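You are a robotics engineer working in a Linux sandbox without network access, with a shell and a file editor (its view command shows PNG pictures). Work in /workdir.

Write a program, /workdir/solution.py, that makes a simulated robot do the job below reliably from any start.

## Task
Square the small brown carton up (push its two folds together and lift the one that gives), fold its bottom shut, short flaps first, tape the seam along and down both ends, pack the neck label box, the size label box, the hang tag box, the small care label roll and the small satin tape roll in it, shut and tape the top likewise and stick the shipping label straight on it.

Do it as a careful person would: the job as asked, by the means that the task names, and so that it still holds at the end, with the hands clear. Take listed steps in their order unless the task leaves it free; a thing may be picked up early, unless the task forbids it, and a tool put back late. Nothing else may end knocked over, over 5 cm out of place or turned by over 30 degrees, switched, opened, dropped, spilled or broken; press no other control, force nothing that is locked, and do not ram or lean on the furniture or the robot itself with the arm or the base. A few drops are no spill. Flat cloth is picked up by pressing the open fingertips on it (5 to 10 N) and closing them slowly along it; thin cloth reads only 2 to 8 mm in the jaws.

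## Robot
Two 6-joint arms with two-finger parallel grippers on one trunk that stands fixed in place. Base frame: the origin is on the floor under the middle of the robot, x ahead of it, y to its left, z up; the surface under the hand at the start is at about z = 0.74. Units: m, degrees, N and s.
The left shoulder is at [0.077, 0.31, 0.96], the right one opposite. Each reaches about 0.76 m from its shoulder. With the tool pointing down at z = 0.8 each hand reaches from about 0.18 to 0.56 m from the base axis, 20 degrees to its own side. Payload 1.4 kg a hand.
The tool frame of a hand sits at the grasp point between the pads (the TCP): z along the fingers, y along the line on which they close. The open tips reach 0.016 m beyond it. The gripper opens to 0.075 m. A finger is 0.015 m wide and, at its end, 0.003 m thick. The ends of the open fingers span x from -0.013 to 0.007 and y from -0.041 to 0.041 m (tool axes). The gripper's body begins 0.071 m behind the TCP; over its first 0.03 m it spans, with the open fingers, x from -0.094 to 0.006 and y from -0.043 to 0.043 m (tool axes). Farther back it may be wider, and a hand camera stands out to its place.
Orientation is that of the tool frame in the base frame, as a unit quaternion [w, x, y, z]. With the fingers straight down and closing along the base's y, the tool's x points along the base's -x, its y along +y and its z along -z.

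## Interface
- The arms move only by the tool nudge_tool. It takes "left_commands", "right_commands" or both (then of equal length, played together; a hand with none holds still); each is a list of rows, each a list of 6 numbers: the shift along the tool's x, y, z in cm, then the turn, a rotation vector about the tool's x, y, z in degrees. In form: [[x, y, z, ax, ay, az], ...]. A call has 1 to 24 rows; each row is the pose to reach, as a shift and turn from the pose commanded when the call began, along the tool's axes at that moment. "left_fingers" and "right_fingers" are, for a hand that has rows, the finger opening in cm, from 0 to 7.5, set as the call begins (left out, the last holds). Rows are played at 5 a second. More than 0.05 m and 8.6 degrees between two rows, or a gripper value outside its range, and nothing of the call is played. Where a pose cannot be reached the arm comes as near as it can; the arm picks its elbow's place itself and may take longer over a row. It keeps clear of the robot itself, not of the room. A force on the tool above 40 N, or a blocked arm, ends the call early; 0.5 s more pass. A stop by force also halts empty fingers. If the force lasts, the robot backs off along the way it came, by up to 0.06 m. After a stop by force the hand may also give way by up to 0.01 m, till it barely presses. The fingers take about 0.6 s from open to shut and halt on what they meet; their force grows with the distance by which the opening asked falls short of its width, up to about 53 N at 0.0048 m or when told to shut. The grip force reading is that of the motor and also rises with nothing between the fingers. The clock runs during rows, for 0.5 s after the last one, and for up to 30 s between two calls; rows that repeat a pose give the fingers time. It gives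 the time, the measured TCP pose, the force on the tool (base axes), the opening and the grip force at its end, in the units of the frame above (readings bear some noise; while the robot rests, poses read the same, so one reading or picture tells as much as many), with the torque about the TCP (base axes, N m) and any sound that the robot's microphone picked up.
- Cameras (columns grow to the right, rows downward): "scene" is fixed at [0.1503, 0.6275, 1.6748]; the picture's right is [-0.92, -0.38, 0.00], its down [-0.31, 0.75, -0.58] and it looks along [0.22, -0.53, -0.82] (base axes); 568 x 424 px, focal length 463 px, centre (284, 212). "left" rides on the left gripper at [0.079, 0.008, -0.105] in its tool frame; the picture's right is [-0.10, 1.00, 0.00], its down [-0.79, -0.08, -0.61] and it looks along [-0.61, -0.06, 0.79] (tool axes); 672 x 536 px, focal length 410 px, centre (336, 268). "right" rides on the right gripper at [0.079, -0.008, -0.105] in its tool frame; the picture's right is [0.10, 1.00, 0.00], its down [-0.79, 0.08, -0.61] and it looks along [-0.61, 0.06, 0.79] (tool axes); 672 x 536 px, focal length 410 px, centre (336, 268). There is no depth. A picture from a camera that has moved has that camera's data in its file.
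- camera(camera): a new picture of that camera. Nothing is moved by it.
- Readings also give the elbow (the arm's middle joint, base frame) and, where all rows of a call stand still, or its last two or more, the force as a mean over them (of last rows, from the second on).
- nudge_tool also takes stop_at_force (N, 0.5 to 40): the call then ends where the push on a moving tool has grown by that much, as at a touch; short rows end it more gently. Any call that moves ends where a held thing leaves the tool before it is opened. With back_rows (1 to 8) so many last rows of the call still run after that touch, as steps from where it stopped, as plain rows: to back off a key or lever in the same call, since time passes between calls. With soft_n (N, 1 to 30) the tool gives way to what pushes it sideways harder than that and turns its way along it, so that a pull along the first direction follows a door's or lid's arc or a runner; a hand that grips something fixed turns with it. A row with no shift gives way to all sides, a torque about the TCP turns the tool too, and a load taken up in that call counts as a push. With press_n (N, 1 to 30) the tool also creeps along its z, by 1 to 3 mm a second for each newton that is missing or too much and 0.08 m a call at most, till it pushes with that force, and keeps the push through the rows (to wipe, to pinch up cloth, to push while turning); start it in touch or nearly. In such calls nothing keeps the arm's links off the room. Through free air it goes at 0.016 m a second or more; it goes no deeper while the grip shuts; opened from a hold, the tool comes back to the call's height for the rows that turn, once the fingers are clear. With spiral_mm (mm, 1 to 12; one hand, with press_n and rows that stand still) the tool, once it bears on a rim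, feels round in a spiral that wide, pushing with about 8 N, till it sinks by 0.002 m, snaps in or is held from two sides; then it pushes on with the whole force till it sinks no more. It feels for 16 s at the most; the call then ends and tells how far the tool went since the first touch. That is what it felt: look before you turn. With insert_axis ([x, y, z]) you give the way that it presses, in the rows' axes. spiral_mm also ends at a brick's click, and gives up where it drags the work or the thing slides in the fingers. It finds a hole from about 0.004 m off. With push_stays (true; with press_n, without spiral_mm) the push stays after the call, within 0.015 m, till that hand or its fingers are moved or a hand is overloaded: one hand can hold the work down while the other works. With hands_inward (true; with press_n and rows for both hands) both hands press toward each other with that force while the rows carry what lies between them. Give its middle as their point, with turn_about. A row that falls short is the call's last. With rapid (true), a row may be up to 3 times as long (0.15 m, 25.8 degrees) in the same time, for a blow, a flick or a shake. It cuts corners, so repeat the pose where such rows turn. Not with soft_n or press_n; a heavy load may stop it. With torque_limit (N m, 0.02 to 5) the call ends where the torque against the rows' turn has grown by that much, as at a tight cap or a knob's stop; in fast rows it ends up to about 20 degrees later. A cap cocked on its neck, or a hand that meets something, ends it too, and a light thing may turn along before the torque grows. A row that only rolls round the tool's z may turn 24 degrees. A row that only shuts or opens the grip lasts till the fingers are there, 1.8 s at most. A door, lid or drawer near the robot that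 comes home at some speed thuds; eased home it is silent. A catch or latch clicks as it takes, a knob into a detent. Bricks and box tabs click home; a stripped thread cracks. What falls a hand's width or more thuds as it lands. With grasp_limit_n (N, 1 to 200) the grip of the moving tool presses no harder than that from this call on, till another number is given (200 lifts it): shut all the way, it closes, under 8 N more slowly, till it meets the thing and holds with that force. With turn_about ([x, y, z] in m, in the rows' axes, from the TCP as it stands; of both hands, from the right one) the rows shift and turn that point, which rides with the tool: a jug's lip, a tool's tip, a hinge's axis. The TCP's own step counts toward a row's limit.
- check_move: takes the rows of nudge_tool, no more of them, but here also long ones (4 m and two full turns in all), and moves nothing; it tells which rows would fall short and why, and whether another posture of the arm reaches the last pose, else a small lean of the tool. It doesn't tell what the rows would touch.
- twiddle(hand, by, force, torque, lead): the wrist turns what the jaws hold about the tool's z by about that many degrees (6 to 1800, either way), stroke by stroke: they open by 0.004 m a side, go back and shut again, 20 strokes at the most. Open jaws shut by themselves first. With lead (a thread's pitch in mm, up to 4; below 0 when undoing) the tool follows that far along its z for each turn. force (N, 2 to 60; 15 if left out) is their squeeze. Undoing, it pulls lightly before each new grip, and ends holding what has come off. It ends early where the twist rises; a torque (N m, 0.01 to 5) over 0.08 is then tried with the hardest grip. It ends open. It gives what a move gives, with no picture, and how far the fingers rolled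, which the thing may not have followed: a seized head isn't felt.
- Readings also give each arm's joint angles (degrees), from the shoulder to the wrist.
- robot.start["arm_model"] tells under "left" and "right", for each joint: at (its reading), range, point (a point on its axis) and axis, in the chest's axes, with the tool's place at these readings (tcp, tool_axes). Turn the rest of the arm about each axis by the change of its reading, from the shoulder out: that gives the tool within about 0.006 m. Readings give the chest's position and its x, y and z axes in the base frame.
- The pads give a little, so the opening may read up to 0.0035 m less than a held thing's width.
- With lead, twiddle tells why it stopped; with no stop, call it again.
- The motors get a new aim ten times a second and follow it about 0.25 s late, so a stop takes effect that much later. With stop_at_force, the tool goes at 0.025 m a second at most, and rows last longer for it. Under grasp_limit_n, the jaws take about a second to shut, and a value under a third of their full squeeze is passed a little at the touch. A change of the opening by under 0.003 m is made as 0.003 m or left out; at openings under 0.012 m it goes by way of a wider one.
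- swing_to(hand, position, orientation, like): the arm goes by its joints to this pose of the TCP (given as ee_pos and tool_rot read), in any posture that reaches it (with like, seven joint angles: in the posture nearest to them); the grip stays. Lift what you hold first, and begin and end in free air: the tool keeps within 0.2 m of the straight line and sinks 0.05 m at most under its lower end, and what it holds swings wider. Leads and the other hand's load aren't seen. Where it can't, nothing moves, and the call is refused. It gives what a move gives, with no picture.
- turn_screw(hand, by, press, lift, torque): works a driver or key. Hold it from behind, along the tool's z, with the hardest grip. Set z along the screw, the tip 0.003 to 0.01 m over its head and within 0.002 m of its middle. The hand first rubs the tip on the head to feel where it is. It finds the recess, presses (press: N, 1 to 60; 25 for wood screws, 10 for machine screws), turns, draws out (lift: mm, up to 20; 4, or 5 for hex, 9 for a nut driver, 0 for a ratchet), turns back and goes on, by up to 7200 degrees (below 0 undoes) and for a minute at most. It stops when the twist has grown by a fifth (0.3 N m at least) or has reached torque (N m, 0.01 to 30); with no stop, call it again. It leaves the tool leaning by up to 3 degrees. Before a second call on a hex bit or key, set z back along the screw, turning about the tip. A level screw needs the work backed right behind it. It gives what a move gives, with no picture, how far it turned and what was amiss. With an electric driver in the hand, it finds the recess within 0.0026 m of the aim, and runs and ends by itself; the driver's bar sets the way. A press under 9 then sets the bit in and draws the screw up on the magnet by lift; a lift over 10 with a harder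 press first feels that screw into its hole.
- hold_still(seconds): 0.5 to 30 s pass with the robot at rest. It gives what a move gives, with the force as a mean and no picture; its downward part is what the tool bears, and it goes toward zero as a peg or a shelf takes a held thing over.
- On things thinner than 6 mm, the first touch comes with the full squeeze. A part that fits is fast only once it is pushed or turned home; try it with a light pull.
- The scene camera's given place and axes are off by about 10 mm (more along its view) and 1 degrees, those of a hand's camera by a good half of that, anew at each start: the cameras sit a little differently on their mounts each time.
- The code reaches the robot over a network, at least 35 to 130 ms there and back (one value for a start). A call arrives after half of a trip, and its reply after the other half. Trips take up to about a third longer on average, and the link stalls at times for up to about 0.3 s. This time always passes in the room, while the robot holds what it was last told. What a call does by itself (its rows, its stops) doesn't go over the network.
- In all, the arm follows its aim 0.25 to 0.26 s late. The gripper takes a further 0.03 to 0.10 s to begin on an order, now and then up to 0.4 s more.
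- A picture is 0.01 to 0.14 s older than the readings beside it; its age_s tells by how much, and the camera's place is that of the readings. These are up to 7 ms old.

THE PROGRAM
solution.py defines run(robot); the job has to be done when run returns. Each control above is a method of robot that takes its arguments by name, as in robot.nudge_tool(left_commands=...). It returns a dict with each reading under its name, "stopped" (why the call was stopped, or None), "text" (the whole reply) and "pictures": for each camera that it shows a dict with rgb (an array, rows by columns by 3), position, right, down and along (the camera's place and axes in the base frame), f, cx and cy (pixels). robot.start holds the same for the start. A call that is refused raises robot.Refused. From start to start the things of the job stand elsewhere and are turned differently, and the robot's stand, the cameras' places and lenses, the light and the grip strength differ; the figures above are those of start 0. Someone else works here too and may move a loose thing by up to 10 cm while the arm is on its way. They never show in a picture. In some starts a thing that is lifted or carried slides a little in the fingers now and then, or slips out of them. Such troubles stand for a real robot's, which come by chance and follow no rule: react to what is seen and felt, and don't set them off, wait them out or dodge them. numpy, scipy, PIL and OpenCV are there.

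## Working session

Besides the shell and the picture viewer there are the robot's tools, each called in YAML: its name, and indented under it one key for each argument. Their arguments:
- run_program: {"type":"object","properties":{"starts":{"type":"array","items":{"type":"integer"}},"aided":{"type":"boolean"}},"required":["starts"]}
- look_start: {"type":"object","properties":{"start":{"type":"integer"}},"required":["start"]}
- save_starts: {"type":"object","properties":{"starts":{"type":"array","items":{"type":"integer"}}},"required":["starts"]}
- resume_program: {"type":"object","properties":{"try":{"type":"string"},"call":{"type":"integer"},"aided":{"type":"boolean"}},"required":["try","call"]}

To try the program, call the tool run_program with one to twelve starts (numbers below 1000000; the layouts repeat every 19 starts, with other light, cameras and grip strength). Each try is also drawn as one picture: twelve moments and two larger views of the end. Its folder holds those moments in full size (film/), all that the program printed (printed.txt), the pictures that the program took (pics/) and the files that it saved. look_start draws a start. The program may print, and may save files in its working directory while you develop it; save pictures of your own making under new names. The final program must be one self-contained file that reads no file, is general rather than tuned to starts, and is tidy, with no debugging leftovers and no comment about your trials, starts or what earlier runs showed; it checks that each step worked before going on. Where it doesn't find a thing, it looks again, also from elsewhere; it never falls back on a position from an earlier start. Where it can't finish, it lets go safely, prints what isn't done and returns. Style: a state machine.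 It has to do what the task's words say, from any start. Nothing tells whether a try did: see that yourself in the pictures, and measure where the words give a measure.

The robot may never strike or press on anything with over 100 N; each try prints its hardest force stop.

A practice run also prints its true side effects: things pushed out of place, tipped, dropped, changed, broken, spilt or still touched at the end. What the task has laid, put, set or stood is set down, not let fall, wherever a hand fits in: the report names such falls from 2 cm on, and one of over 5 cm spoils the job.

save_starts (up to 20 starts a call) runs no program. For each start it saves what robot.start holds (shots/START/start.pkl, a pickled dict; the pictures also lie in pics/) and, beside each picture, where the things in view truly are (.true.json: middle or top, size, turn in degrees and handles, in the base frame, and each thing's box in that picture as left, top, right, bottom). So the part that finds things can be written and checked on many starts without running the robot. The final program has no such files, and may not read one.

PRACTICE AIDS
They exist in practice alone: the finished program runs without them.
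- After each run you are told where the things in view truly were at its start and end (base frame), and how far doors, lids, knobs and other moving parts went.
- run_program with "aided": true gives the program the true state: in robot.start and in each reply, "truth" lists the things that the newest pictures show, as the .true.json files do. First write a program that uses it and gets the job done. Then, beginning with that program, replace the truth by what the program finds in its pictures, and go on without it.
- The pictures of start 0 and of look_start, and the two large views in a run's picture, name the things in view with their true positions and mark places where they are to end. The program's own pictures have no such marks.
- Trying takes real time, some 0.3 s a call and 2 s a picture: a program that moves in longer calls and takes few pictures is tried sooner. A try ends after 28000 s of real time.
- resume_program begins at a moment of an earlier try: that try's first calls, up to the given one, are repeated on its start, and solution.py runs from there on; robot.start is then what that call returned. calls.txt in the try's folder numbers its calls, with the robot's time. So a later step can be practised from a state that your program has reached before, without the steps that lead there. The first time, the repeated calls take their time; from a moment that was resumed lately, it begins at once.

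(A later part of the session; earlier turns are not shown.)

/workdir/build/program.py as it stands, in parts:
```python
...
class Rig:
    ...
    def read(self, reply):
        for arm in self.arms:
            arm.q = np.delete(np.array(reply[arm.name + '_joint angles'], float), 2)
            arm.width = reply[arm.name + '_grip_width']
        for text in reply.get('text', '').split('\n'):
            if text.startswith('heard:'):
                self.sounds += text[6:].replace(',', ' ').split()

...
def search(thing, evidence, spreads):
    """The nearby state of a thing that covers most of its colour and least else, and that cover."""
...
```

```bash
cd /workdir; sed -n 1,163p src/c_planning.py | sed -n '1,100p'; sed -n 175,205p src/j_layout.py; grep LAYOUT runs/099_start112/log.txt; grep -n "fit.*carton" runs/099_start112/log.txt | tail -6 | cut -c1-170
```

```text
# ---------------------------------------------------------------------------------------- moving in free air

FIXTURES = [block((-0.2, -0.9, 0.64), (1.1, 0.9, TABLE)), *TRUNK]
JOINT_REACH = rad(vec(0.45, 0.45, 0.35, 0.25, 0.22, 0.1))


class Body:
    """An arm in some postures: where it truly is, and where the robot's controller reckons it to be.

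    The controller knows nothing of the calibration, and goes by the commands, which lead by the pushes.
    """

    def __init__(self, arm, Q, width=None, held=None, pushes=None):
        Q = np.atleast_2d(Q)
        self.arm, self.width, self.true = arm, width, arm.balls(Q, width, held)
        self.commands = Q if pushes is None else np.array([arm.lead(q, 0, push) for q, push in zip(Q, pushes)])
        self.reckoned = arm.cover(self.commands, width)

    def gap_to(self, other):
        return np.minimum(ball_gaps(*self.true, *other.true), ball_gaps(*self.reckoned, *other.reckoned))

    def gaps(self, boxes, other):
        return np.c_[box_gaps(*self.true, boxes), self.arm.own_gap(self.commands, self.width), self.gap_to(other)]


def at_rest(arm):
    return Body(arm, arm.aim, pushes=[arm.push])


@dataclass
class Reach:
    """Some poses that an arm must take in a step, and the gap that it should then keep to things."""
    arm: Arm
    poses: list
    width: float = 0.0
    held: object = None
    gap: float = 0.015

    def clearance(self, boxes):
        Q = self.arm.postures(self.poses)[0]
        return min(box_gaps(*self.arm.balls(Q, self.width, self.held), TRUNK + boxes).min() / self.gap,
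                   self.arm.own_gap(Q, self.width).min() / 0.012)

    def ease(self, boxes):
        """1 if the arm has room to spare in its joints and to the boxes, below 0 if it cannot take the poses."""
        room = self.arm.room(self.poses) / 6
        return room if room < 0 else min(1.0, room, self.clearance(boxes))

    def points(self):
        centres, radii = self.arm.balls(self.arm.postures(self.poses)[0], self.width, self.held)
        return (centres[:, :, None] + radii[:, None, None] * SPHERE).reshape(-1, 3)


def easiest(options, merit, cost=lambda option: 0.0):
    """The option whose merit, which is 1 at most, exceeds its cost by most; and that merit."""
    best, record = None, -np.inf
    for option in sorted(options, key=cost):
        if 1 - cost(option) <= record:
            break
        value = merit(option) - cost(option)
        if value > record:
            best, record = option, value
    return best, record + cost(best)


def finely(way, step=0.012):
    out = [way[0]]
    for a, b in zip(way, way[1:]):
        out += steps(a, b, np.abs(b - a).max() * step / (np.linalg.norm((b - a) * JOINT_REACH) + 1e-9) + 1e-9)
    return np.array(out)


class Planner:
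    """Finds a way in joint space that keeps off the boxes and the other arm, by two random trees.

    If a table is given, what the hand holds is kept over it.
    """

    def __init__(self, arm, end, width, boxes, other, margin, table):
        self.arm, self.start, self.end, self.width, self.boxes, self.other = arm, arm.aim, end, width, boxes, other
        self.table = table if arm.held is not None else None
        self.margins = margin * np.r_[1, [0.6] * len(TRUNK), [1] * len(boxes[len(FIXTURES):]), 0.6, 1, 1]
        self.end_gaps, self.end_centres = self.gaps(np.array([self.start, end]))
        self.random = np.random.default_rng(1)

    def gaps(self, Q):
        body = Body(self.arm, Q, self.width)
        inside = np.ones(len(Q))
        if self.table:
            held = body.true[0][:, len(hand_balls(0.0)):][:, :len(self.arm.held)]
            inside = self.table.margin(held.mean(1)) / 2
        return np.c_[body.gaps(self.boxes, self.other), inside], body.true[0]

    def free(self, a, b):
        """The full margin is asked for only as the way gets clear of its two ends."""
        gaps, centres = self.gaps(finely([a, b]))
        away = np.linalg.norm(centres[:, None] - self.end_centres, axis=3).max(2)
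        allowed = (self.end_gaps - 0.003 + 8 * self.margins * away[:, :, None]).min(1)
        return np.all(gaps >= np.minimum(self.margins, allowed))
            way = line(gun.frame @ grip, place.frame @ grip, 0.03, 15)
            if reached(way + [raised(way[-1], 0.05)], boxes) and clear([gun.frame, *(way @ inverse(grip))]):
                return grip, place
        raise Setback('the tape gun is out of reach')

    def tipping(self, thing):
        """An arm and its way to tip over a thing that stands on edge, and how that will then lie."""
        def merit(option):
            arm, side, *hand = option
            ease, flat = Reach(arm, tipping_poses(thing, side, *hand), OPEN, gap=0.008).ease(boxes), thing.toppled(side)
            room = min(gap(lattice(flat.boxes()), boxes) / 0.02, self.table.margin(flat.place) / 0.06)
            return ease - 0.4 * np.clip(1 - room, 0, 2) if ease > 0 else -9

        boxes, sides = self.scene.boxes(thing), (1, -1) if isinstance(thing, Good) else (1,)
        options = itertools.product(self.arms, sides, (0, 180), (10, 25, -5, 40, -20, 55))
        (arm, side, *hand), value = easiest(options, merit, lambda option: abs(option[3] - 10) / 300)
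        if value < -8:
            raise Setback(f'the {thing.name} has fallen out of reach')
        return arm, tipping_poses(thing, side, *hand), thing.toppled(side)

    def route(self, blank):
        """The places through which the flat carton is dragged to its station."""
        end = self.blank
        vias = (blank, replace(blank, yaw=end.yaw), replace(end, yaw=blank.yaw), replace(blank, y=end.y))
        routes = [passing(blank, via, turn=3) + passing(via, end, turn=3) for via in vias]
        return min(routes, key=lambda route: len(route) / 2000 + sum(
            max(0, 0.015 - gap(lattice(carton.boxes(), 0.04), self.before)) for carton in route))

    def keep_out(self, blank):
        """The points near the table that the carton and the hands pass before the packing."""
        points = np.vstack([self.needed, *(lattice(carton.boxes()) for carton in (blank, *self.route(blank)))])
 53    80 LAYOUT (420,70) -3.0 lyi (410,20) 43.0 inv (390,10) 0.0 inve (430,-20) 43.0 up tape gun (400,-575) 37.0
128:142   246     fit q0.22 carton (450,78) -3.1 lying w34 n0 f0 r0 l0 | err (-122,90,37) 0 tilt 90 f0 r0 l0 b-6 W52 [ov23]
141:156   282     fit q0.76 carton (408,16) 43.1 inverted w91 n0 f0 r0 l0 | err (-1,-1,-1) -0 tilt 90 f0 l0 b-6 r-0 W91 [ov24]
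166:178   327     fit q0.73 carton (403,25) 43.0 inverted w86 n3 f-3 r64 l0 | err (-0,-1,-1) -1 tilt 90 r64 f0 b-8 l0 W87 [ov28]
174:186   344     fit q0.65 carton (398,21) 40.5 inverted w89 n3 f-7 r92 l92 | err (6,3,-1) 1 tilt 90 l102 f0 W88 b-8 r90 [ov29]
188:200   371     fit q0.68 carton (408,23) 43.9 inverted w88 n3 f80 r90 l90 | err (1,1,-1) 1 tilt 90 r90 b90 f0 l90 [ov30]
195:209   390     fit q0.82 carton (413,25) 43.7 inverted w88 n87 f90 r90 l90 | err (-0,3,-1) 0 tilt 90 l90 f90 b86 W88 r90 [ov31]
```

```bash
cd /workdir; cat > dev/near.py <<'E'
import sys,glob,re
for run in sys.argv[1:]:
  for f in sorted(glob.glob(f'/workdir/runs/{run}_start*/log.txt')):
    L=open(f).read().split('\n')
    for i,l in enumerate(L):
        if 'STATE' in l and 'fold_near_flap' in l:
            out=[]
            for m in L[i+1:i+9]:
                if 'STATE' in m or 'let_go' in m: break
                e=re.search(r'err (\(.*?\) -?\d+)',m); e=e and e[1].replace(',-1)',')').replace(',0)',')')
                if 'shoot' in m and not out: out.append('pre'+str(e))
                elif ' fit ' in m and len(out)==1: out.append(re.search(r'q\S+',m)[0]+' '+re.search(r'(inv|upr)\w+ (w\d+)',m)[2]+' '+str(e))
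                elif 'press' in m and len(out)==2: out.append('| '+re.search(r'(lag|L)\(.*?\)',m)[0]+' '+str(e)+' '+str((re.search(r' fb?(-?\d+)',m) or 'xx')[0]))
                elif 'PRINT' in m: out.append('FAIL')
            print(f.split('/')[-2][:3],f.split('start')[-1][:-8],*out)
E
python dev/near.py 092 094 099
```

```text
092 1 pre(6,-6) 2 q0.94 w88 (-3,-1) -0 | lag(6,7,-8) (-0,1) -0  f50
092 1 pre(3,-2,-0) 5 q0.89 w93 (-3,-3,-0) 0 | lag(-1,4,-8) (-3,-3,-0) 0  f90
092 19 pre(27,-21) 4 q0.95 w89 (-0) 0 | lag(-3,1,-1) (3,4) 0  f41
092 19 pre(8,0,-0) 5 q0.94 w91 (4,1,-0) 0 | lag(-3,1,1) (4,1,-0) 0  f90
092 25 pre(11,-6) 3 q0.92 w88 (-0,-1) 1 | lag(4,5,-7) (3,3) 1  f50
092 25 pre(1,6,-0) 5 q0.94 w92 (3,0,-0) -0 | lag(4,5,-9) (3,0,-0) -0  f90
092 26 pre(12,-5) 4 q0.94 w88 (1,3) 0 | lag(-1,4,-1) (3,5) 0  f41
092 26 pre(8,-4,-0) 5 q0.94 w93 (0,2,-0) -0 | lag(3,6,-8) (0,2,-0) -0  f90
092 31 pre(13,-3) 3 q0.68 w88 (2,2) 1 | lag(-1,2,3) (4,4) 1  f38
092 31 pre(0,6,-0) 1 q0.79 w93 (1,1,-0) 0 | lag(2,5,-7) (1,1,-0) 0  f90
092 33 pre(9,-6) 4 q0.70 w87 (5,-0) 1 | lag(-2,0,7) (9,4) 1  f32
092 33 pre(5,-2,-0) 5 q0.91 w93 (3,-1,-0) 0 | lag(2,7,-8) (3,-1,-0) 0  f90
092 34 pre(6) 2 q0.93 w88 (4,1) 0 | lag(3,5,-1) (7,4) 0  f43
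092 34 pre(1,3,-0) 1 q0.95 w92 (2,1,-0) 0 | lag(3,6,-8) (2,1,-0) 0  f90
092 35 pre(18,-9) 4 q0.79 w88 (8,3) -0 | lag(-1,0,5) (12,7) -0  f34
092 35 pre(1,5,-0) 4 q0.89 w92 (4,0,-0) -0 | lag(4,6,-8) (4,0,-0) -0  f90
092 36 pre(14,-7) 4 q0.93 w88 (1,1) -0 | lag(4,6,-5) (4,4) -0  f48
092 36 pre(-0,4,-0) 4 q0.86 w93 (2,1,-0) 0 | lag(3,6,-9) (2,1,-0) 0  f90
092 37 pre(11,-5) 3 q0.93 w87 (-2,-0) 0 | lag(0,0,2) (1,3) 0  f40
092 37 pre(1,0,-0) 4 q0.89 w92 (2,-0,-0) 0 | lag(4,5,-9) (2,-0,-0) 0  f90
094 38 pre(14,-6) 4 q0.95 w88 (4,1) 0 | lag(1,3,1) (6,3) 0  f41
094 39 pre(22,-16) 4 q0.90 w89 (-2,5) 1 | lag(0,5,-5) (-0,7) 0  f46
094 40 pre(10,-1) 3 q0.78 w88 (0,3) 0 | lag(3,5,2) (3,6) 0  f41
094 40 pre(-1,-5) 1 q0.88 w87 (0,4) 0 | lag(3,9,-18) (0,4) 0  f59
094 41 pre(19,-8) 3 q0.82 w88 (8,2) -0 | lag(-1,3,0) (11,4) -0  f41
094 42 pre(11,-7) 4 q0.91 w88 (1,2) 0 | lag(1,4,0) (3,5) 0  f43
094 43 pre(16,-7) 3 q0.75 w87 (8,2) 1 | lag(2,5,-2) (9,4) 1  f46
094 45 pre(15,-5) 4 q0.94 w88 (-2,2) 1 | lag(-10,-5,9) (5,9) -0  f25 FAIL
094 45 pre(-5,2) 1 q0.95 w89 (-2,2) 0 | lag(2,6,-8) (-1,2) 0  f48
094 46 pre(12,-5) 3 q0.85 w88 (4,3) -0 | lag(1,4,-0) (6,5) -0  f43
094 47 pre(9,-1) 3 q0.93 w88 (3,3) -0 | lag(4,7,-4) (5,5) -0  f48
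094 48 pre(14,-8) 5 q0.83 w88 (2,2) 1 | lag(-1,3,-1) (4,4) 1  f43
094 50 pre(9,2) 2 q0.91 w87 (2,2) -1 | lag(3,3,-0) (4,4) -1  f42
094 50 pre(0,-2) -0 q0.91 w88 (-0,1) -0 | lag(2,9,-18) (-0,1) -0  f58
094 50 pre(-5,-2) -2 q0.88 w88 (-1,1) -1 | lag(4,12,-20) (-1,1) -1  f61
099 112 pre(14,1) 4 q0.68 w88 (1,1) 1 | L(-4,1,7) None  fb34
099 121 pre(10) 4 q0.94 w89 (2,2) 1 | L(-9,1,9) None  fb25 FAIL
099 121 pre(-5,-3) 1 q0.93 w87 (-1,-0) 0 | L(8,0,-7) None  fb48
099 122 pre(15,2) 7 q0.84 w87 (8,4) 0 | L(-14,0,16) None  fb15 FAIL
099 122 pre(-3,3) 2 q0.92 w90 (-1,2) -1 | L(9,-0,-6) None  fb51
```

```bash
cd /workdir; for k in 38 39 40 41 42 43 44 45 46 47 48 50; do grep -h PRINT runs/094_start$k/log.txt 2>/dev/null | cut -c1-110 | sed "s/^/$k: /"; done | head -50
```

```text
38: 210   397 PRINT start_tape: a move was stopped (practice drop)
38: 226   422 PRINT review_flaps: a move was stopped (stopped in row 5 (right hand): the force on the tool passed 
38: 241   453 PRINT review_flaps: the fingers did not close on the tape gun
38: 255   477 PRINT review_flaps: a move was stopped (stopped in row 5 (right hand): the force on the tool passed 
38: 263   491 PRINT review_flaps: the tape gun is out of reach
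39: 107   163 PRINT there is no better place for the satin tape roll yet
39: 252   479 PRINT lay_gun_down: a move was stopped (practice drop)
39: 292   542 PRINT lay_gun_down: the tape gun was not found
40: 203   372 PRINT start_tape: a move was stopped (practice drop)
40: 215   392 PRINT review_flaps: the tape gun is not where it was
40: 272   497 PRINT start_tape: a move was stopped (practice drop)
40: 313   564 PRINT review_flaps: the tape gun was not found
41: 206   389 PRINT lay_gun_down: a move was stopped (stopped in row 3 (right hand): the held thing left the tool;
41: 245   438 PRINT lay_gun_down: the tape gun was not found
42: 200   383 PRINT start_tape: a move was stopped (practice drop)
42: 210   398 PRINT review_flaps: the tape gun is out of reach
43: 225   422 PRINT start_tape: a move was stopped (practice drop)
43: 263   478 PRINT review_flaps: the tape gun was not found
44: 104   162 PRINT square_up: the fold did not give
44: 231   386 PRINT fold_far_flap: the far flap did not fold
44: 245   414 PRINT fold_short_flaps: the right flap did not fold
44: 259   440 PRINT fold_short_flaps: the right flap did not fold
44: 273   466 PRINT fold_short_flaps: the right flap did not fold
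44: 287   491 PRINT fold_short_flaps: the right flap did not fold
44: 307   520 PRINT fold_short_flaps: the right flap did not fold
44: 321   546 PRINT fold_short_flaps: the right flap did not fold
45: 195   353 PRINT fold_near_flap: the near flap did not fold
45: 256   468 PRINT run_tape: the tape broke on the way
45: 298   529 PRINT review_flaps: the tape gun was not found
46: 257   455 PRINT start_tape: a move was stopped (practice drop)
46: 291   508 PRINT review_flaps: the tape gun was not found
47:  82   129 PRINT clear_space: the satin tape roll is not where it was
47: 232   421 PRINT run_tape: the tape gun has snagged
47: 271   488 PRINT start_tape: a move was stopped (practice drop)
47: 357   609 PRINT start_tape: a move was stopped (practice drop)
47: 405   681 PRINT start_tape: a move was stopped (practice drop)
48: 219   415 PRINT start_tape: a move was stopped (practice drop)
48: 229   428 PRINT review_flaps: the tape gun is out of reach
50: 210   401 PRINT start_tape: a move was stopped (practice drop)
50: 267   507 PRINT start_tape: a move was stopped (practice drop)
50: 334   642 PRINT run_tape: the tape gun has snagged
50: 349   669 PRINT review_flaps: the tape gun is out of reach
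```

```bash
cd /workdir; grep -B22 "STATE.*fold_near_flap" runs/099_start122/log.txt | head -23 | cut -c1-190; echo;  grep -B14 "STATE.*fold_near_flap" runs/094_start47/log.txt | head -15 | cut -c1-190
```

```text
213   404   fold_short_flaps:[2690] R lag(3,-2,4) F[5, 6, 2] w0.0 | err (0,4,-1) 2 tilt 90 r66 f0 b-6 l-0 W88
214   408   fold_short_flaps/look/sight/inspect/shoot/travel:[2691] L lag(-1,-1,-3) | err (0,4,-1) 2 tilt 90 r66 f0 b-6 l-0 W88
215   408     fit q0.91 carton (420,-19) 45.6 inverted w88 n1 f-6 r64 l0 | err (2,1,-1) -0 tilt 90 r66 f0 b-6 l-0 W88 [ov44]
217   416   fold_short_flaps/begin_fold/travel:[2693] R lag(-0,-3,-7) | err (2,1,-1) -0 tilt 90 l-0 W88 f0 b-6 r66
218   418   fold_short_flaps/begin_fold:[2693] R lag(-0,-1,-2) F[0, 1, 4] w0.0 | err (2,1,0) -0 tilt 90 l-0 W88 f0 b-6 r66
219   420   fold_short_flaps/press:[2693] R lag(3,-2,-8) F[-10, -1, 0] w0.0 | err (5,1,-1) -0 tilt 90 l65 f0 W88 b-6 r66
220   422   fold_short_flaps/press:[2693] R lag(-1,-0,-8) F[0, 2, 7] w0.0 | err (5,-1,-1) -0 tilt 90 l105 f0 W87 b-6 r104
221   423   fold_short_flaps:[2694] R lag(-6,-4,-4) F[10, 1, 4] w0.0 | err (5,0,-1) -0 tilt 90 l104 f0 W88 b-6 r93
221   423 STATE 20 fold_far_flap
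222   425   fold_far_flap/look/sight/inspect/shoot/travel:[2701] L lag(-1,-2,-0) | err (5,0,-1) -0 tilt 90 l104 f0 W88 b-6 r93
223   425     fit q0.86 carton (422,-26) 43.3 inverted w88 n1 f-5 r92 l92 | err (5,5,-1) 2 tilt 90 l104 f0 W88 b-6 r93 [ov45]
225   433   fold_far_flap/begin_fold/travel:[2702] L lag(-2,0,-4) | err (5,5,-1) 2 tilt 90 l104 f0 W88 b-6 r93
226   434   fold_far_flap/begin_fold:[2702] L lag(-0,2,-1) F[0, 1, 3] w0.0 | err (5,5,-1) 2 tilt 90 l104 f0 W88 b-5 r93
227   436   fold_far_flap/press:[2703] L lag(-4,-2,-5) F[7, 0, 9] w0.0 | err (4,4,0) 2 tilt 90 l104 f0 W87 b27 r93
228   437   fold_far_flap/press:[2703] L lag(-5,-1,-6) F[6, -2, 5] w0.0 | err (3,5,0) 2 tilt 90 l104 f0 W88 b53 r94
229   439   fold_far_flap:[2706] R lag(1,-2,-3) F[8, 3, 3] w0.0 | err (11,3,1) 6 tilt 89 l86 f-1 b54 W87 r89
230   441   fold_far_flap/press:[2707] L lag(-5,4,-11) F[0, -2, 7] w0.0 | err (9,4,2) 6 tilt 89 l88 f-1 b78 W87 r89
231   442   fold_far_flap/press:[2707] L lag(3,5,-0) F[1, -3, 9] w0.0 | err (14,2,0) 6 tilt 90 l90 W87 f-1 b90 r90
232   446   fold_far_flap/travel:[2709] R lag(-2,-1,-4) | err (14,2,0) 6 tilt 90 l90 r90 W88 b90 f-1
233   447   fold_far_flap:[2710] R lag(-1,2,5) F[13, 2, 2] w0.0 | err (15,2,-1) 7 tilt 90 l90 r90 W88 b90 f-1
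234   448   fold_far_flap:[2711] R lag(-1,2,2) F[9, 2, 10] w0.0 | err (15,2,-1) 7 tilt 90 r90 l90 W88 b90 f-1
235   450   fold_far_flap/lift:[2712] L lag(2,-1,5) F[-2, 0, -5] w0.0 | err (15,2,-1) 7 tilt 90 r90 l90 b90 W88 f-1
235   450 STATE 21 fold_near_flap

186   331   fold_short_flaps/press:[2575] R lag(-1,0,-8) F[0, 1, 8] w0.0 | err (4,-0,-1) -0 tilt 90 l105 f0 W87 b-6 r104
187   332   fold_short_flaps:[2576] R lag(-7,-4,-4) F[7, 2, 4] w0.0 | err (4,-0,-1) -0 tilt 90 l104 f0 W88 r93 b-6
187   332 STATE 18 fold_far_flap
189   339   fold_far_flap/begin_fold/travel:[2583] L lag(-1,1,-4) | err (5,-0,-1) -0 tilt 90 l104 f0 W88 b-6 r93
190   340   fold_far_flap/begin_fold:[2583] L lag(-1,5,-2) F[7, -2, 2] w0.0 | err (5,-0,-1) -0 tilt 90 l104 f0 W88 b-5 r92
191   342   fold_far_flap/press:[2584] L lag(-6,0,-9) F[5, -1, 9] w0.0 | err (4,-0,-1) -0 tilt 90 l104 f0 W88 b31 r92
192   343   fold_far_flap/press:[2584] L lag(-5,4,-10) F[6, 0, 6] w0.0 | err (4,-0,-1) -0 tilt 90 l104 f0 W88 b55 r92
193   345   fold_far_flap:[2587] R lag(4,-0,0) F[7, 4, 3] w0.0 | err (9,-1,-1) 3 tilt 90 l86 f0 b57 W87 r89
194   347   fold_far_flap/press:[2588] L lag(-3,6,-10) F[0, -1, 8] w0.0 | err (9,-1,-1) 3 tilt 90 l88 W87 f0 b76 r89
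195   348   fold_far_flap/press:[2588] L lag(1,7,-1) F[-3, 0, 10] w0.0 | err (9,-1,-1) 3 tilt 90 l90 W87 f0 b90 r90
196   352   fold_far_flap/travel:[2590] R lag(-2,1,-3) | err (9,-1,-1) 3 tilt 90 l90 r90 W87 b90 f0
197   353   fold_far_flap:[2591] R lag(1,7,4) F[4, 2, 5] w0.0 | err (9,-1,-1) 3 tilt 90 r90 l90 W87 b90 f0
198   354   fold_far_flap:[2592] R lag(1,8,1) F[5, 0, 12] w0.0 | err (9,-1,-1) 3 tilt 90 r90 l90 W87 b90 f0
199   356   fold_far_flap/lift:[2593] L lag(3,-0,1) F[0, -1, -4] w0.0 | err (9,-1,-1) 3 tilt 90 r90 l90 b90 W87 f0
199   356 STATE 19 fold_near_flap
```

```bash
cd /workdir; awk '$1>=210 && $1<=246' runs/094_start44/log.txt | cut -c1-175 | grep -v let_go; awk '$2>780 && $2<1010' runs/098_start118/calls.txt | awk '{printf "%s:%s:%s ", $1,$2,substr($4,1,1)}'
```

```text
210   338   park_gun/swing_gun/lift:[2547] R lag(1,-4,0) F[0, 1, -4] w59.9 | err (0,4,-1) -0 tilt 90 l0 W90 b-6
210   338 STATE 18 park_gun
211   341   park_gun/swing_gun/look/sight/inspect/shoot/travel:[2547] R lag(1,2,-3) | err (0,4,-1) -0 tilt 90 l0 W90 b-6
212   341     fit q0.89 tape gun (330,-471) 41.5 | err (6,3) z769 0 tilt 0 [ov25]
212   341 STATE 19 fold_short_flaps
213   342   fold_short_flaps/travel:[2568] L lag(-3,1,-3) | err (0,4,-1) -0 tilt 90 l0 W90 b-6
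214   346   fold_short_flaps/begin_fold/travel:[2570] R lag(-2,0,-4) | err (0,4,-1) -0 tilt 90 r-1 f0 b-6 l0
215   347   fold_short_flaps/begin_fold:[2570] R lag(-1,-1,-1) F[3, 0, 0] w0.0 | err (-7,13,-1) -0 tilt 90 r2 f0 b-6 l0
216   350   fold_short_flaps/press:[2570] R lag(-2,2,-7) F[-2, -8, 1] w0.0 | err (-8,13,-1) -0 tilt 90 r63 f0 b-6 l0
217   352   fold_short_flaps/press:[2570] R lag(4,-6,4) F[1, 2, 7] w0.0 | err (-8,13,-1) -0 tilt 90 r115 f0 b-6
219   357   fold_short_flaps:[2572] R lag(-0,-3,-0) F[4, 8, 2] w0.0 | err (-9,15,-1) 1 tilt 90 r66 f0 b-6 l0
220   361   fold_short_flaps/look/sight/inspect/shoot/travel:[2573] L lag(-1,-2,-3) | err (-9,15,-1) 1 tilt 90 r66 f0 b-6 l0 W87
221   361     fit q0.87 carton (405,33) 45.2 inverted w86 n1 f-6 r64 l0 | err (-1,-1,-1) -0 tilt 90 r66 f0 b-6 l0 W87 [ov26]
223   369   fold_short_flaps/begin_fold/travel:[2575] R lag(3,1,-6) | err (-1,-1,-1) -0 tilt 90 l0 W87 f0 b-6 r66
224   370   fold_short_flaps/begin_fold:[2575] R lag(-1,1,-1) F[-8, -6, -2] w0.0 | err (7,-5,-1) -0 tilt 90 l2 W87 f0 b-6 r66
225   373   fold_short_flaps/press:[2575] R lag(1,-1,-10) F[-12, -4, -1] w0.0 | err (12,-8,-1) -0 tilt 90 l66 f0 W89 b-6 r66
226   374   fold_short_flaps/press:[2575] R lag(-6,7,2) F[0, 2, 9] w0.0 | err (18,-17,-1) -0 tilt 90 l104 W89 f0 b-6 r93
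227   376   fold_short_flaps:[2576] R lag(-11,2,6) F[7, 5, 5] w0.0 | err (18,-17,-1) -0 tilt 90 l103 W89 f0 b-6 r85
227   376 STATE 20 fold_far_flap
229   383   fold_far_flap/begin_fold/travel:[2583] L lag(-2,0,-4) | err (18,-17,-1) -0 tilt 90 l103 W89 f0 b-6 r84
230   384   fold_far_flap/begin_fold:[2583] L lag(-3,3,-4) F[6, -1, 2] w0.0 | err (18,-17,-1) -0 tilt 90 l103 W89 f0 b-5 r84
231   386   fold_far_flap/press:[2584] L lag(-38,11,-59) F[4, 0, 2] w0.0 | err (18,-18,-1) -0 tilt 90 l105 W88 f0 b1 r84
231   386 PRINT fold_far_flap: the far flap did not fold
234   390 STATE 21 review_flaps
235   392   review_flaps/look/sight/inspect/shoot/travel:[2613] L lag(1,-2,-0) R lag(-0,0,-0) | err (19,-22,-1) -0 tilt 90 f-0 l60 b1 W88 r66
237   392     fit q0.81 carton (423,11) 45.1 inverted w88 n0 f0 r92 l92 | err (-0,1,-1) -0 tilt 90 f-0 l60 b1 W88 r66 [ov27]
237   392     fit q0.54 carton (422,11) 45.1 inverted w87 n0 f1 r0 l0 | err (1,1,-1) -0 tilt 90 f-0 l60 b1 W88 r66 [ov28]
237   392     fit q0.86 carton (423,11) 45.1 inverted w88 n0 f0 r60 l60 | err (-0,1,-1) -0 tilt 90 f-0 l60 b1 W88 r66 [ov29]
237   392     fit q0.69 carton (423,11) 45.2 inverted w88 n0 f50 r85 l85 | err (-0,1,-1) -0 tilt 90 f-0 l60 b1 W88 r66 [ov30]
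237   392     fit q0.56 carton (420,11) 45.0 inverted w87 n50 f52 r85 l85 | err (3,-0,-1) -0 tilt 90 f-0 l60 b1 W88 r66 [ov31]
237   392     fit q0.63 carton (422,11) 45.1 inverted w88 n88 f91 r90 l90 | err (1,1,-1) -0 tilt 90 f-0 l60 b1 W88 r66 [ov32]
238   398   review_flaps/swing_gun/look/sight/inspect/shoot/travel:[2614] R lag(-1,0,-3) | err (-0,1,-1) -0 tilt 90 l60 b1 W88 f-0 r66
239   398     fit q0.87 tape gun (330,-474) 41.6 | err (6,7) z769 0 tilt 0 [ov33]
239   398 STATE 22 fold_short_flaps
240   402   fold_short_flaps/travel:[2568] L lag(-3,-0,-2) | err (-0,1,-1) -0 tilt 90 W88 l60 b1
242   410   fold_short_flaps/begin_fold/travel:[2570] R lag(0,-2,-1) | err (-0,1,-1) -0 tilt 90 r66 f-0 b1 l60 W88
243   411   fold_short_flaps/begin_fold:[2570] R lag(-2,1,-1) F[-5, -7, -1] w0.0 | err (-0,1,-1) -0 tilt 90 r66 f-0 b1 l60 W88
244   412   fold_short_flaps/press:[2570] R lag(-8,-1,-15) F[-2, -5, 1] w0.0 | err (-1,2,-1) -0 tilt 90 r75 f-0 b1 l60 W88
245   414   fold_short_flaps/press:[2570] R lag(1,-7,16) F[-1, 0, 12] w0.0 | err (-6,12,-1) -2 tilt 90 r97 f-0 b0 l80
245   414 PRINT fold_short_flaps: the right flap did not fold
420:780.1:n 421:783.0:n 422:783.8:n 423:785.2:n 424:787.8:n 425:792.3:n 426:792.3:c 427:792.4:c 428:797.0:n 429:797.0:c 430:798.5:n 431:801.7:n 432:803.2:n 433:806.6:n 434:809.6:n 435:810.4:n 436:811.8:n 437:814.4:n 438:817.4:n 439:817.5:c 440:817.6:c 441:822.3:n 442:823.5:n 443:825.1:n 444:826.1:n 445:828.7:n 446:829.6:n 447:832.3:n 448:833.5:n 449:836.9:n 450:837.0:c 451:837.1:c 452:840.1:n 453:840.2:c 454:844.0:n 455:849.7:n 456:850.6:n 457:852.2:n 458:854.7:n 459:856.7:n 460:860.3:h 461:862.3:n 462:866.5:n 463:866.6:c 464:872.3:n 465:874.1:n 466:875.7:n 467:878.2:n 468:880.1:n 469:881.3:n 470:882.6:n 471:883.8:n 472:885.1:n 473:888.0:n 474:888.1:c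 475:888.1:c 476:889.2:h 477:889.3:c 478:890.4:h 479:890.4:c 480:891.5:h 481:891.6:c 482:892.7:h 483:896.6:n 484:896.6:c 485:900.8:n 486:905.1:n 487:906.8:n 488:908.2:n 489:910.0:n 490:911.1:n 491:912.3:n 492:913.5:n 493:914.6:n 494:917.7:n 495:917.8:c 496:917.9:c 497:919.0:h 498:919.0:c 499:920.1:h 500:920.1:c 501:921.2:h 502:921.3:c 503:922.4:h 504:926.3:n 505:926.3:c 506:928.8:n 507:933.1:n 508:934.9:n 509:936.2:n 510:938.0:n 511:939.2:n 512:940.4:n 513:941.5:n 514:942.7:n 515:945.8:n 516:945.8:c 517:945.9:c 518:947.0:h 519:947.1:c 520:948.2:h 521:948.2:c 522:952.0:n 523:952.1:c 524:954.8:n 525:959.6:n 526:961.2:n 527:963.8:n 528:965.6:n 529:966.8:n 530:967.9:n 531:969.1:n 532:970.3:n 533:973.3:n 534:973.4:c 535:973.5:c 536:977.6:n 537:977.7:c 538:980.4:n 539:985.1:n 540:986.7:n 541:988.0:n 542:989.8:n 543:990.8:n 544:994.9:n 545:995.0:c 546:1000.7:n 547:1002.9:n 548:1004.5:n 549:1005.9:n 550:1007.3:n 551:1009.3:n 
```

```bash
cd /workdir; sed -n 205,319p src/j_layout.py; cat dev/st.py; sed -n 1,60p src/d_rig.py | grep -n "def \|stopped\|blocked" 
```

```text
        points = np.vstack([self.needed, *(lattice(carton.boxes()) for carton in (blank, *self.route(blank)))])
        return low(points)

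    def dragging(self, arm, route):
        options = [(k / 50 + abs(turn) / 200, drag_poses(arm, route, spot, turn))
                   for k, spot in enumerate(DRAG_SPOTS[arm.name]) for turn in (0, -45, 45)]
        return easiest(options, lambda option: Reach(arm, option[1]).ease(self.before),
                       lambda option: option[0])[0][1]

    def anchor(self, carton):
        """The way of pinning the carton that leaves most room for the gun and its arm, and its merit."""
        motion = rolling(self.right, carton, [*TAPE_FALL, *TAPE_CUT[1:]], 0.02)
        gun, walls = Body(self.right, motion.rows, HANDLE, GUN_BALLS, motion.push), self.scene.boxes(carton)

        def merit(T):
            ease = Reach(self.left, [T]).ease(FIXTURES + walls)
            if ease < 0:
                return ease - 1
            hand = Body(self.left, self.left.postures(T)[0], 0.0, pushes=[np.r_[ANCHOR_PUSH, ZERO]])
            return min(ease, hand.gap_to(gun).min() / 0.02)

        return easiest(anchor_poses(carton), merit)


def grasps(arm, good, boxes, pitches=(10, 25, -5, 40, 52, -20), offsets=(0.0,), skews=(0.0,)):
    """The ways in which an arm can take a good as it stands, the plainest first."""
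    bearing = arm.bearing(good.place)
    along = bearing + wrap(good.yaw - bearing, 180)
    yaws = [bearing + turn for turn in (0, -30, 30, -60, 60, -90, 90)] if good.round else [along, along + 180]
    for skew, offset, yaw, pitch in itertools.product(skews, offsets, yaws, pitches):
        grasp = Grasp(arm, replace(good, yaw=yaw), pitch, offset, skew)
        if grasp.reach().ease(boxes) > 0.6:
            yield grasp


class Stowage:
    """Keeps the goods that wait to be packed out of the way, and where the left hand can fetch them."""
    DIRECT, HANDY, AWKWARD, STRANDED = range(4)

    def __init__(self, layout, waiting, carton, keep_out=None):
        self.arms, self.scene, self.table = layout.arms, layout.scene, layout.table
        self.waiting, self.carton = [self.scene[name] for name in waiting], carton
        self.keep_out = keep_out or low(lattice(carton.boxes()))

    def later(self, good):
        """What is on the table when it is this good's turn."""
        packed = self.waiting[:[other.name for other in self.waiting].index(good.name) + 1]
        return self.scene.boxes(self.carton, *packed) + self.carton.boxes()

    def fetching(self, good, boxes):
        """How easily the good is then fetched, and the grasp."""
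        berth, (left, right) = BERTHS[good.name], self.arms
        for grade, ways in enumerate((grasps(left, good, boxes, [berth.pitch], [berth.offset]),
                                      grasps(left, good, boxes), grasps(right, good, boxes))):
            for grasp in ways:
                return grade, grasp
        return self.STRANDED, None

    def in_the_way(self, good, margin=0.012):
        return self.keep_out.query(lattice(good.boxes())[:, :2])[0].min() < margin

    def misplaced(self):
        return [good for good in self.waiting
                if self.in_the_way(good) or self.fetching(good, self.later(good))[0] == self.STRANDED]

    def takings(self, good):
        """Some ways to take a good now, with either hand."""
        boxes, end = self.scene.boxes(good), good.size[0] / 2 - 0.014
        odd = {} if good.round else {'offsets': (0.0, -end, end), 'skews': (0, -15, 15, -25, 25)}
        ways = [grasp for arm in self.arms for grasp in itertools.islice(grasps(arm, good, boxes, **odd), 6)]
        return sorted(ways, key=lambda grasp: abs(grasp.skew) / 10 + bool(grasp.offset))

    def places(self, good):
        """Free places on the table for a good, turned in various ways."""
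        left, points = self.arms[0], lattice(TRUNK[:1] + self.scene.boxes(good, self.table))
        taken = KDTree(points[points[:, 2] < TABLE + 0.2, :2])
        spots = np.array(list(itertools.product(np.arange(0.2, 0.74, 0.02), np.arange(-0.4, 0.6, 0.02))))
        spots = spots[(self.table.margin(spots) > 0.03) & (taken.query(spots)[0] > 0.045)]
        for spot, turn in itertools.product(spots, (0,) if good.round else (0, -30, 30, -60, 60)):
            place = good.placed((*spot, left.bearing(spot) + turn))
            outline = place.solids()[0] if good.round else lattice(place.boxes(), 0.05)
            fresh = math.dist(spot, good.place[:2]) > 0.02 or abs(wrap(place.yaw - good.yaw, 180)) > 20
            if fresh and taken.query(outline[:, :2])[0].min() > 0.026 and self.table.margin(outline).min() > 0.01:
                yield place

    def relocation(self, good):
        """A grasp and a better place for a good, or None."""
        def badness(place):
            if self.in_the_way(place, 0.012 if place is good else 0.02):
                return 9
            hindering = any(lane.query(lattice(place.boxes())[:, :2])[0].min() < 0.015 for lane in lanes)
            return (0, 1, 2, 8)[self.fetching(place, later)[0]] + 1.5 * hindering

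        def carrying(place):
            for grasp, turn in itertools.product(takings, (0, -40, 40) if good.round else (0, 180)):
                bearing = grasp.arm.bearing(place.place)
                there = replace(place, yaw=bearing + turn + (0 if good.round else wrap(place.yaw - bearing, 180)))
                if grasp.reach(there).ease(now) > 0.8:
                    return grasp, there
            return None

        def merit(place):
            value = badness(place)
            return 1.0 - value if value < present and carrying(place) else -99.0

        def cost(place):
            return math.dist(place.place[:2], good.place[:2]) + 2 * max(0, 0.08 - self.table.margin(place.place))

        earlier = itertools.takewhile(lambda other: other.name != good.name, self.waiting)
        fetchings = [self.fetching(other, self.later(other))[1] for other in earlier if not self.in_the_way(other)]
        lanes = [low(grasp.reach().points()) for grasp in fetchings if grasp]
        now, later, takings = self.scene.boxes(good), self.later(good), self.takings(good)
        present, places = badness(good), list(self.places(good))
        place, value = easiest(places, merit, cost) if takings and places else (None, -99)
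        return carrying(place) if value > -90 else None
import sys; sys.path.insert(0,'/workdir/dev')
from offline import *
import glob
def state(run,n):
    d=pickle.load(open(min(glob.glob(f'/workdir/runs/{run}*/st/{n:03d}.pkl'),key=len),'rb')); return d['job']
def views_of(job,keep):
    out=[]
    for name,q,w,other,lens,f,png in keep:
        v=View.__new__(View); v.arm=getattr(job,name); v.q,v.width,v.other,v.lens,v.focal=q,w,other,lens,f; v.rgb=cv2.imdecode(png,1); v.flags=classify(v.rgb); v.place(); out.append(v)
    return out
def look_of(run,k):
    thing,r,keep,sc,n=pickle.load(open(min(glob.glob(f'/workdir/runs/{run}*/ov/{k}.pkl'),key=len),'rb')); job=state(run,max(n,1))
    return thing,r,views_of(job,keep),Scene(sc),job
7:    def __init__(self, robot):
17:    def other(self, arm):
20:    def read(self, reply):
28:    def call(self, control, **arguments):
37:    def synchronise(self, arm, rise=0.0):
49:    def wait(self, seconds):
52:    def play(self, *motions, **options):
```

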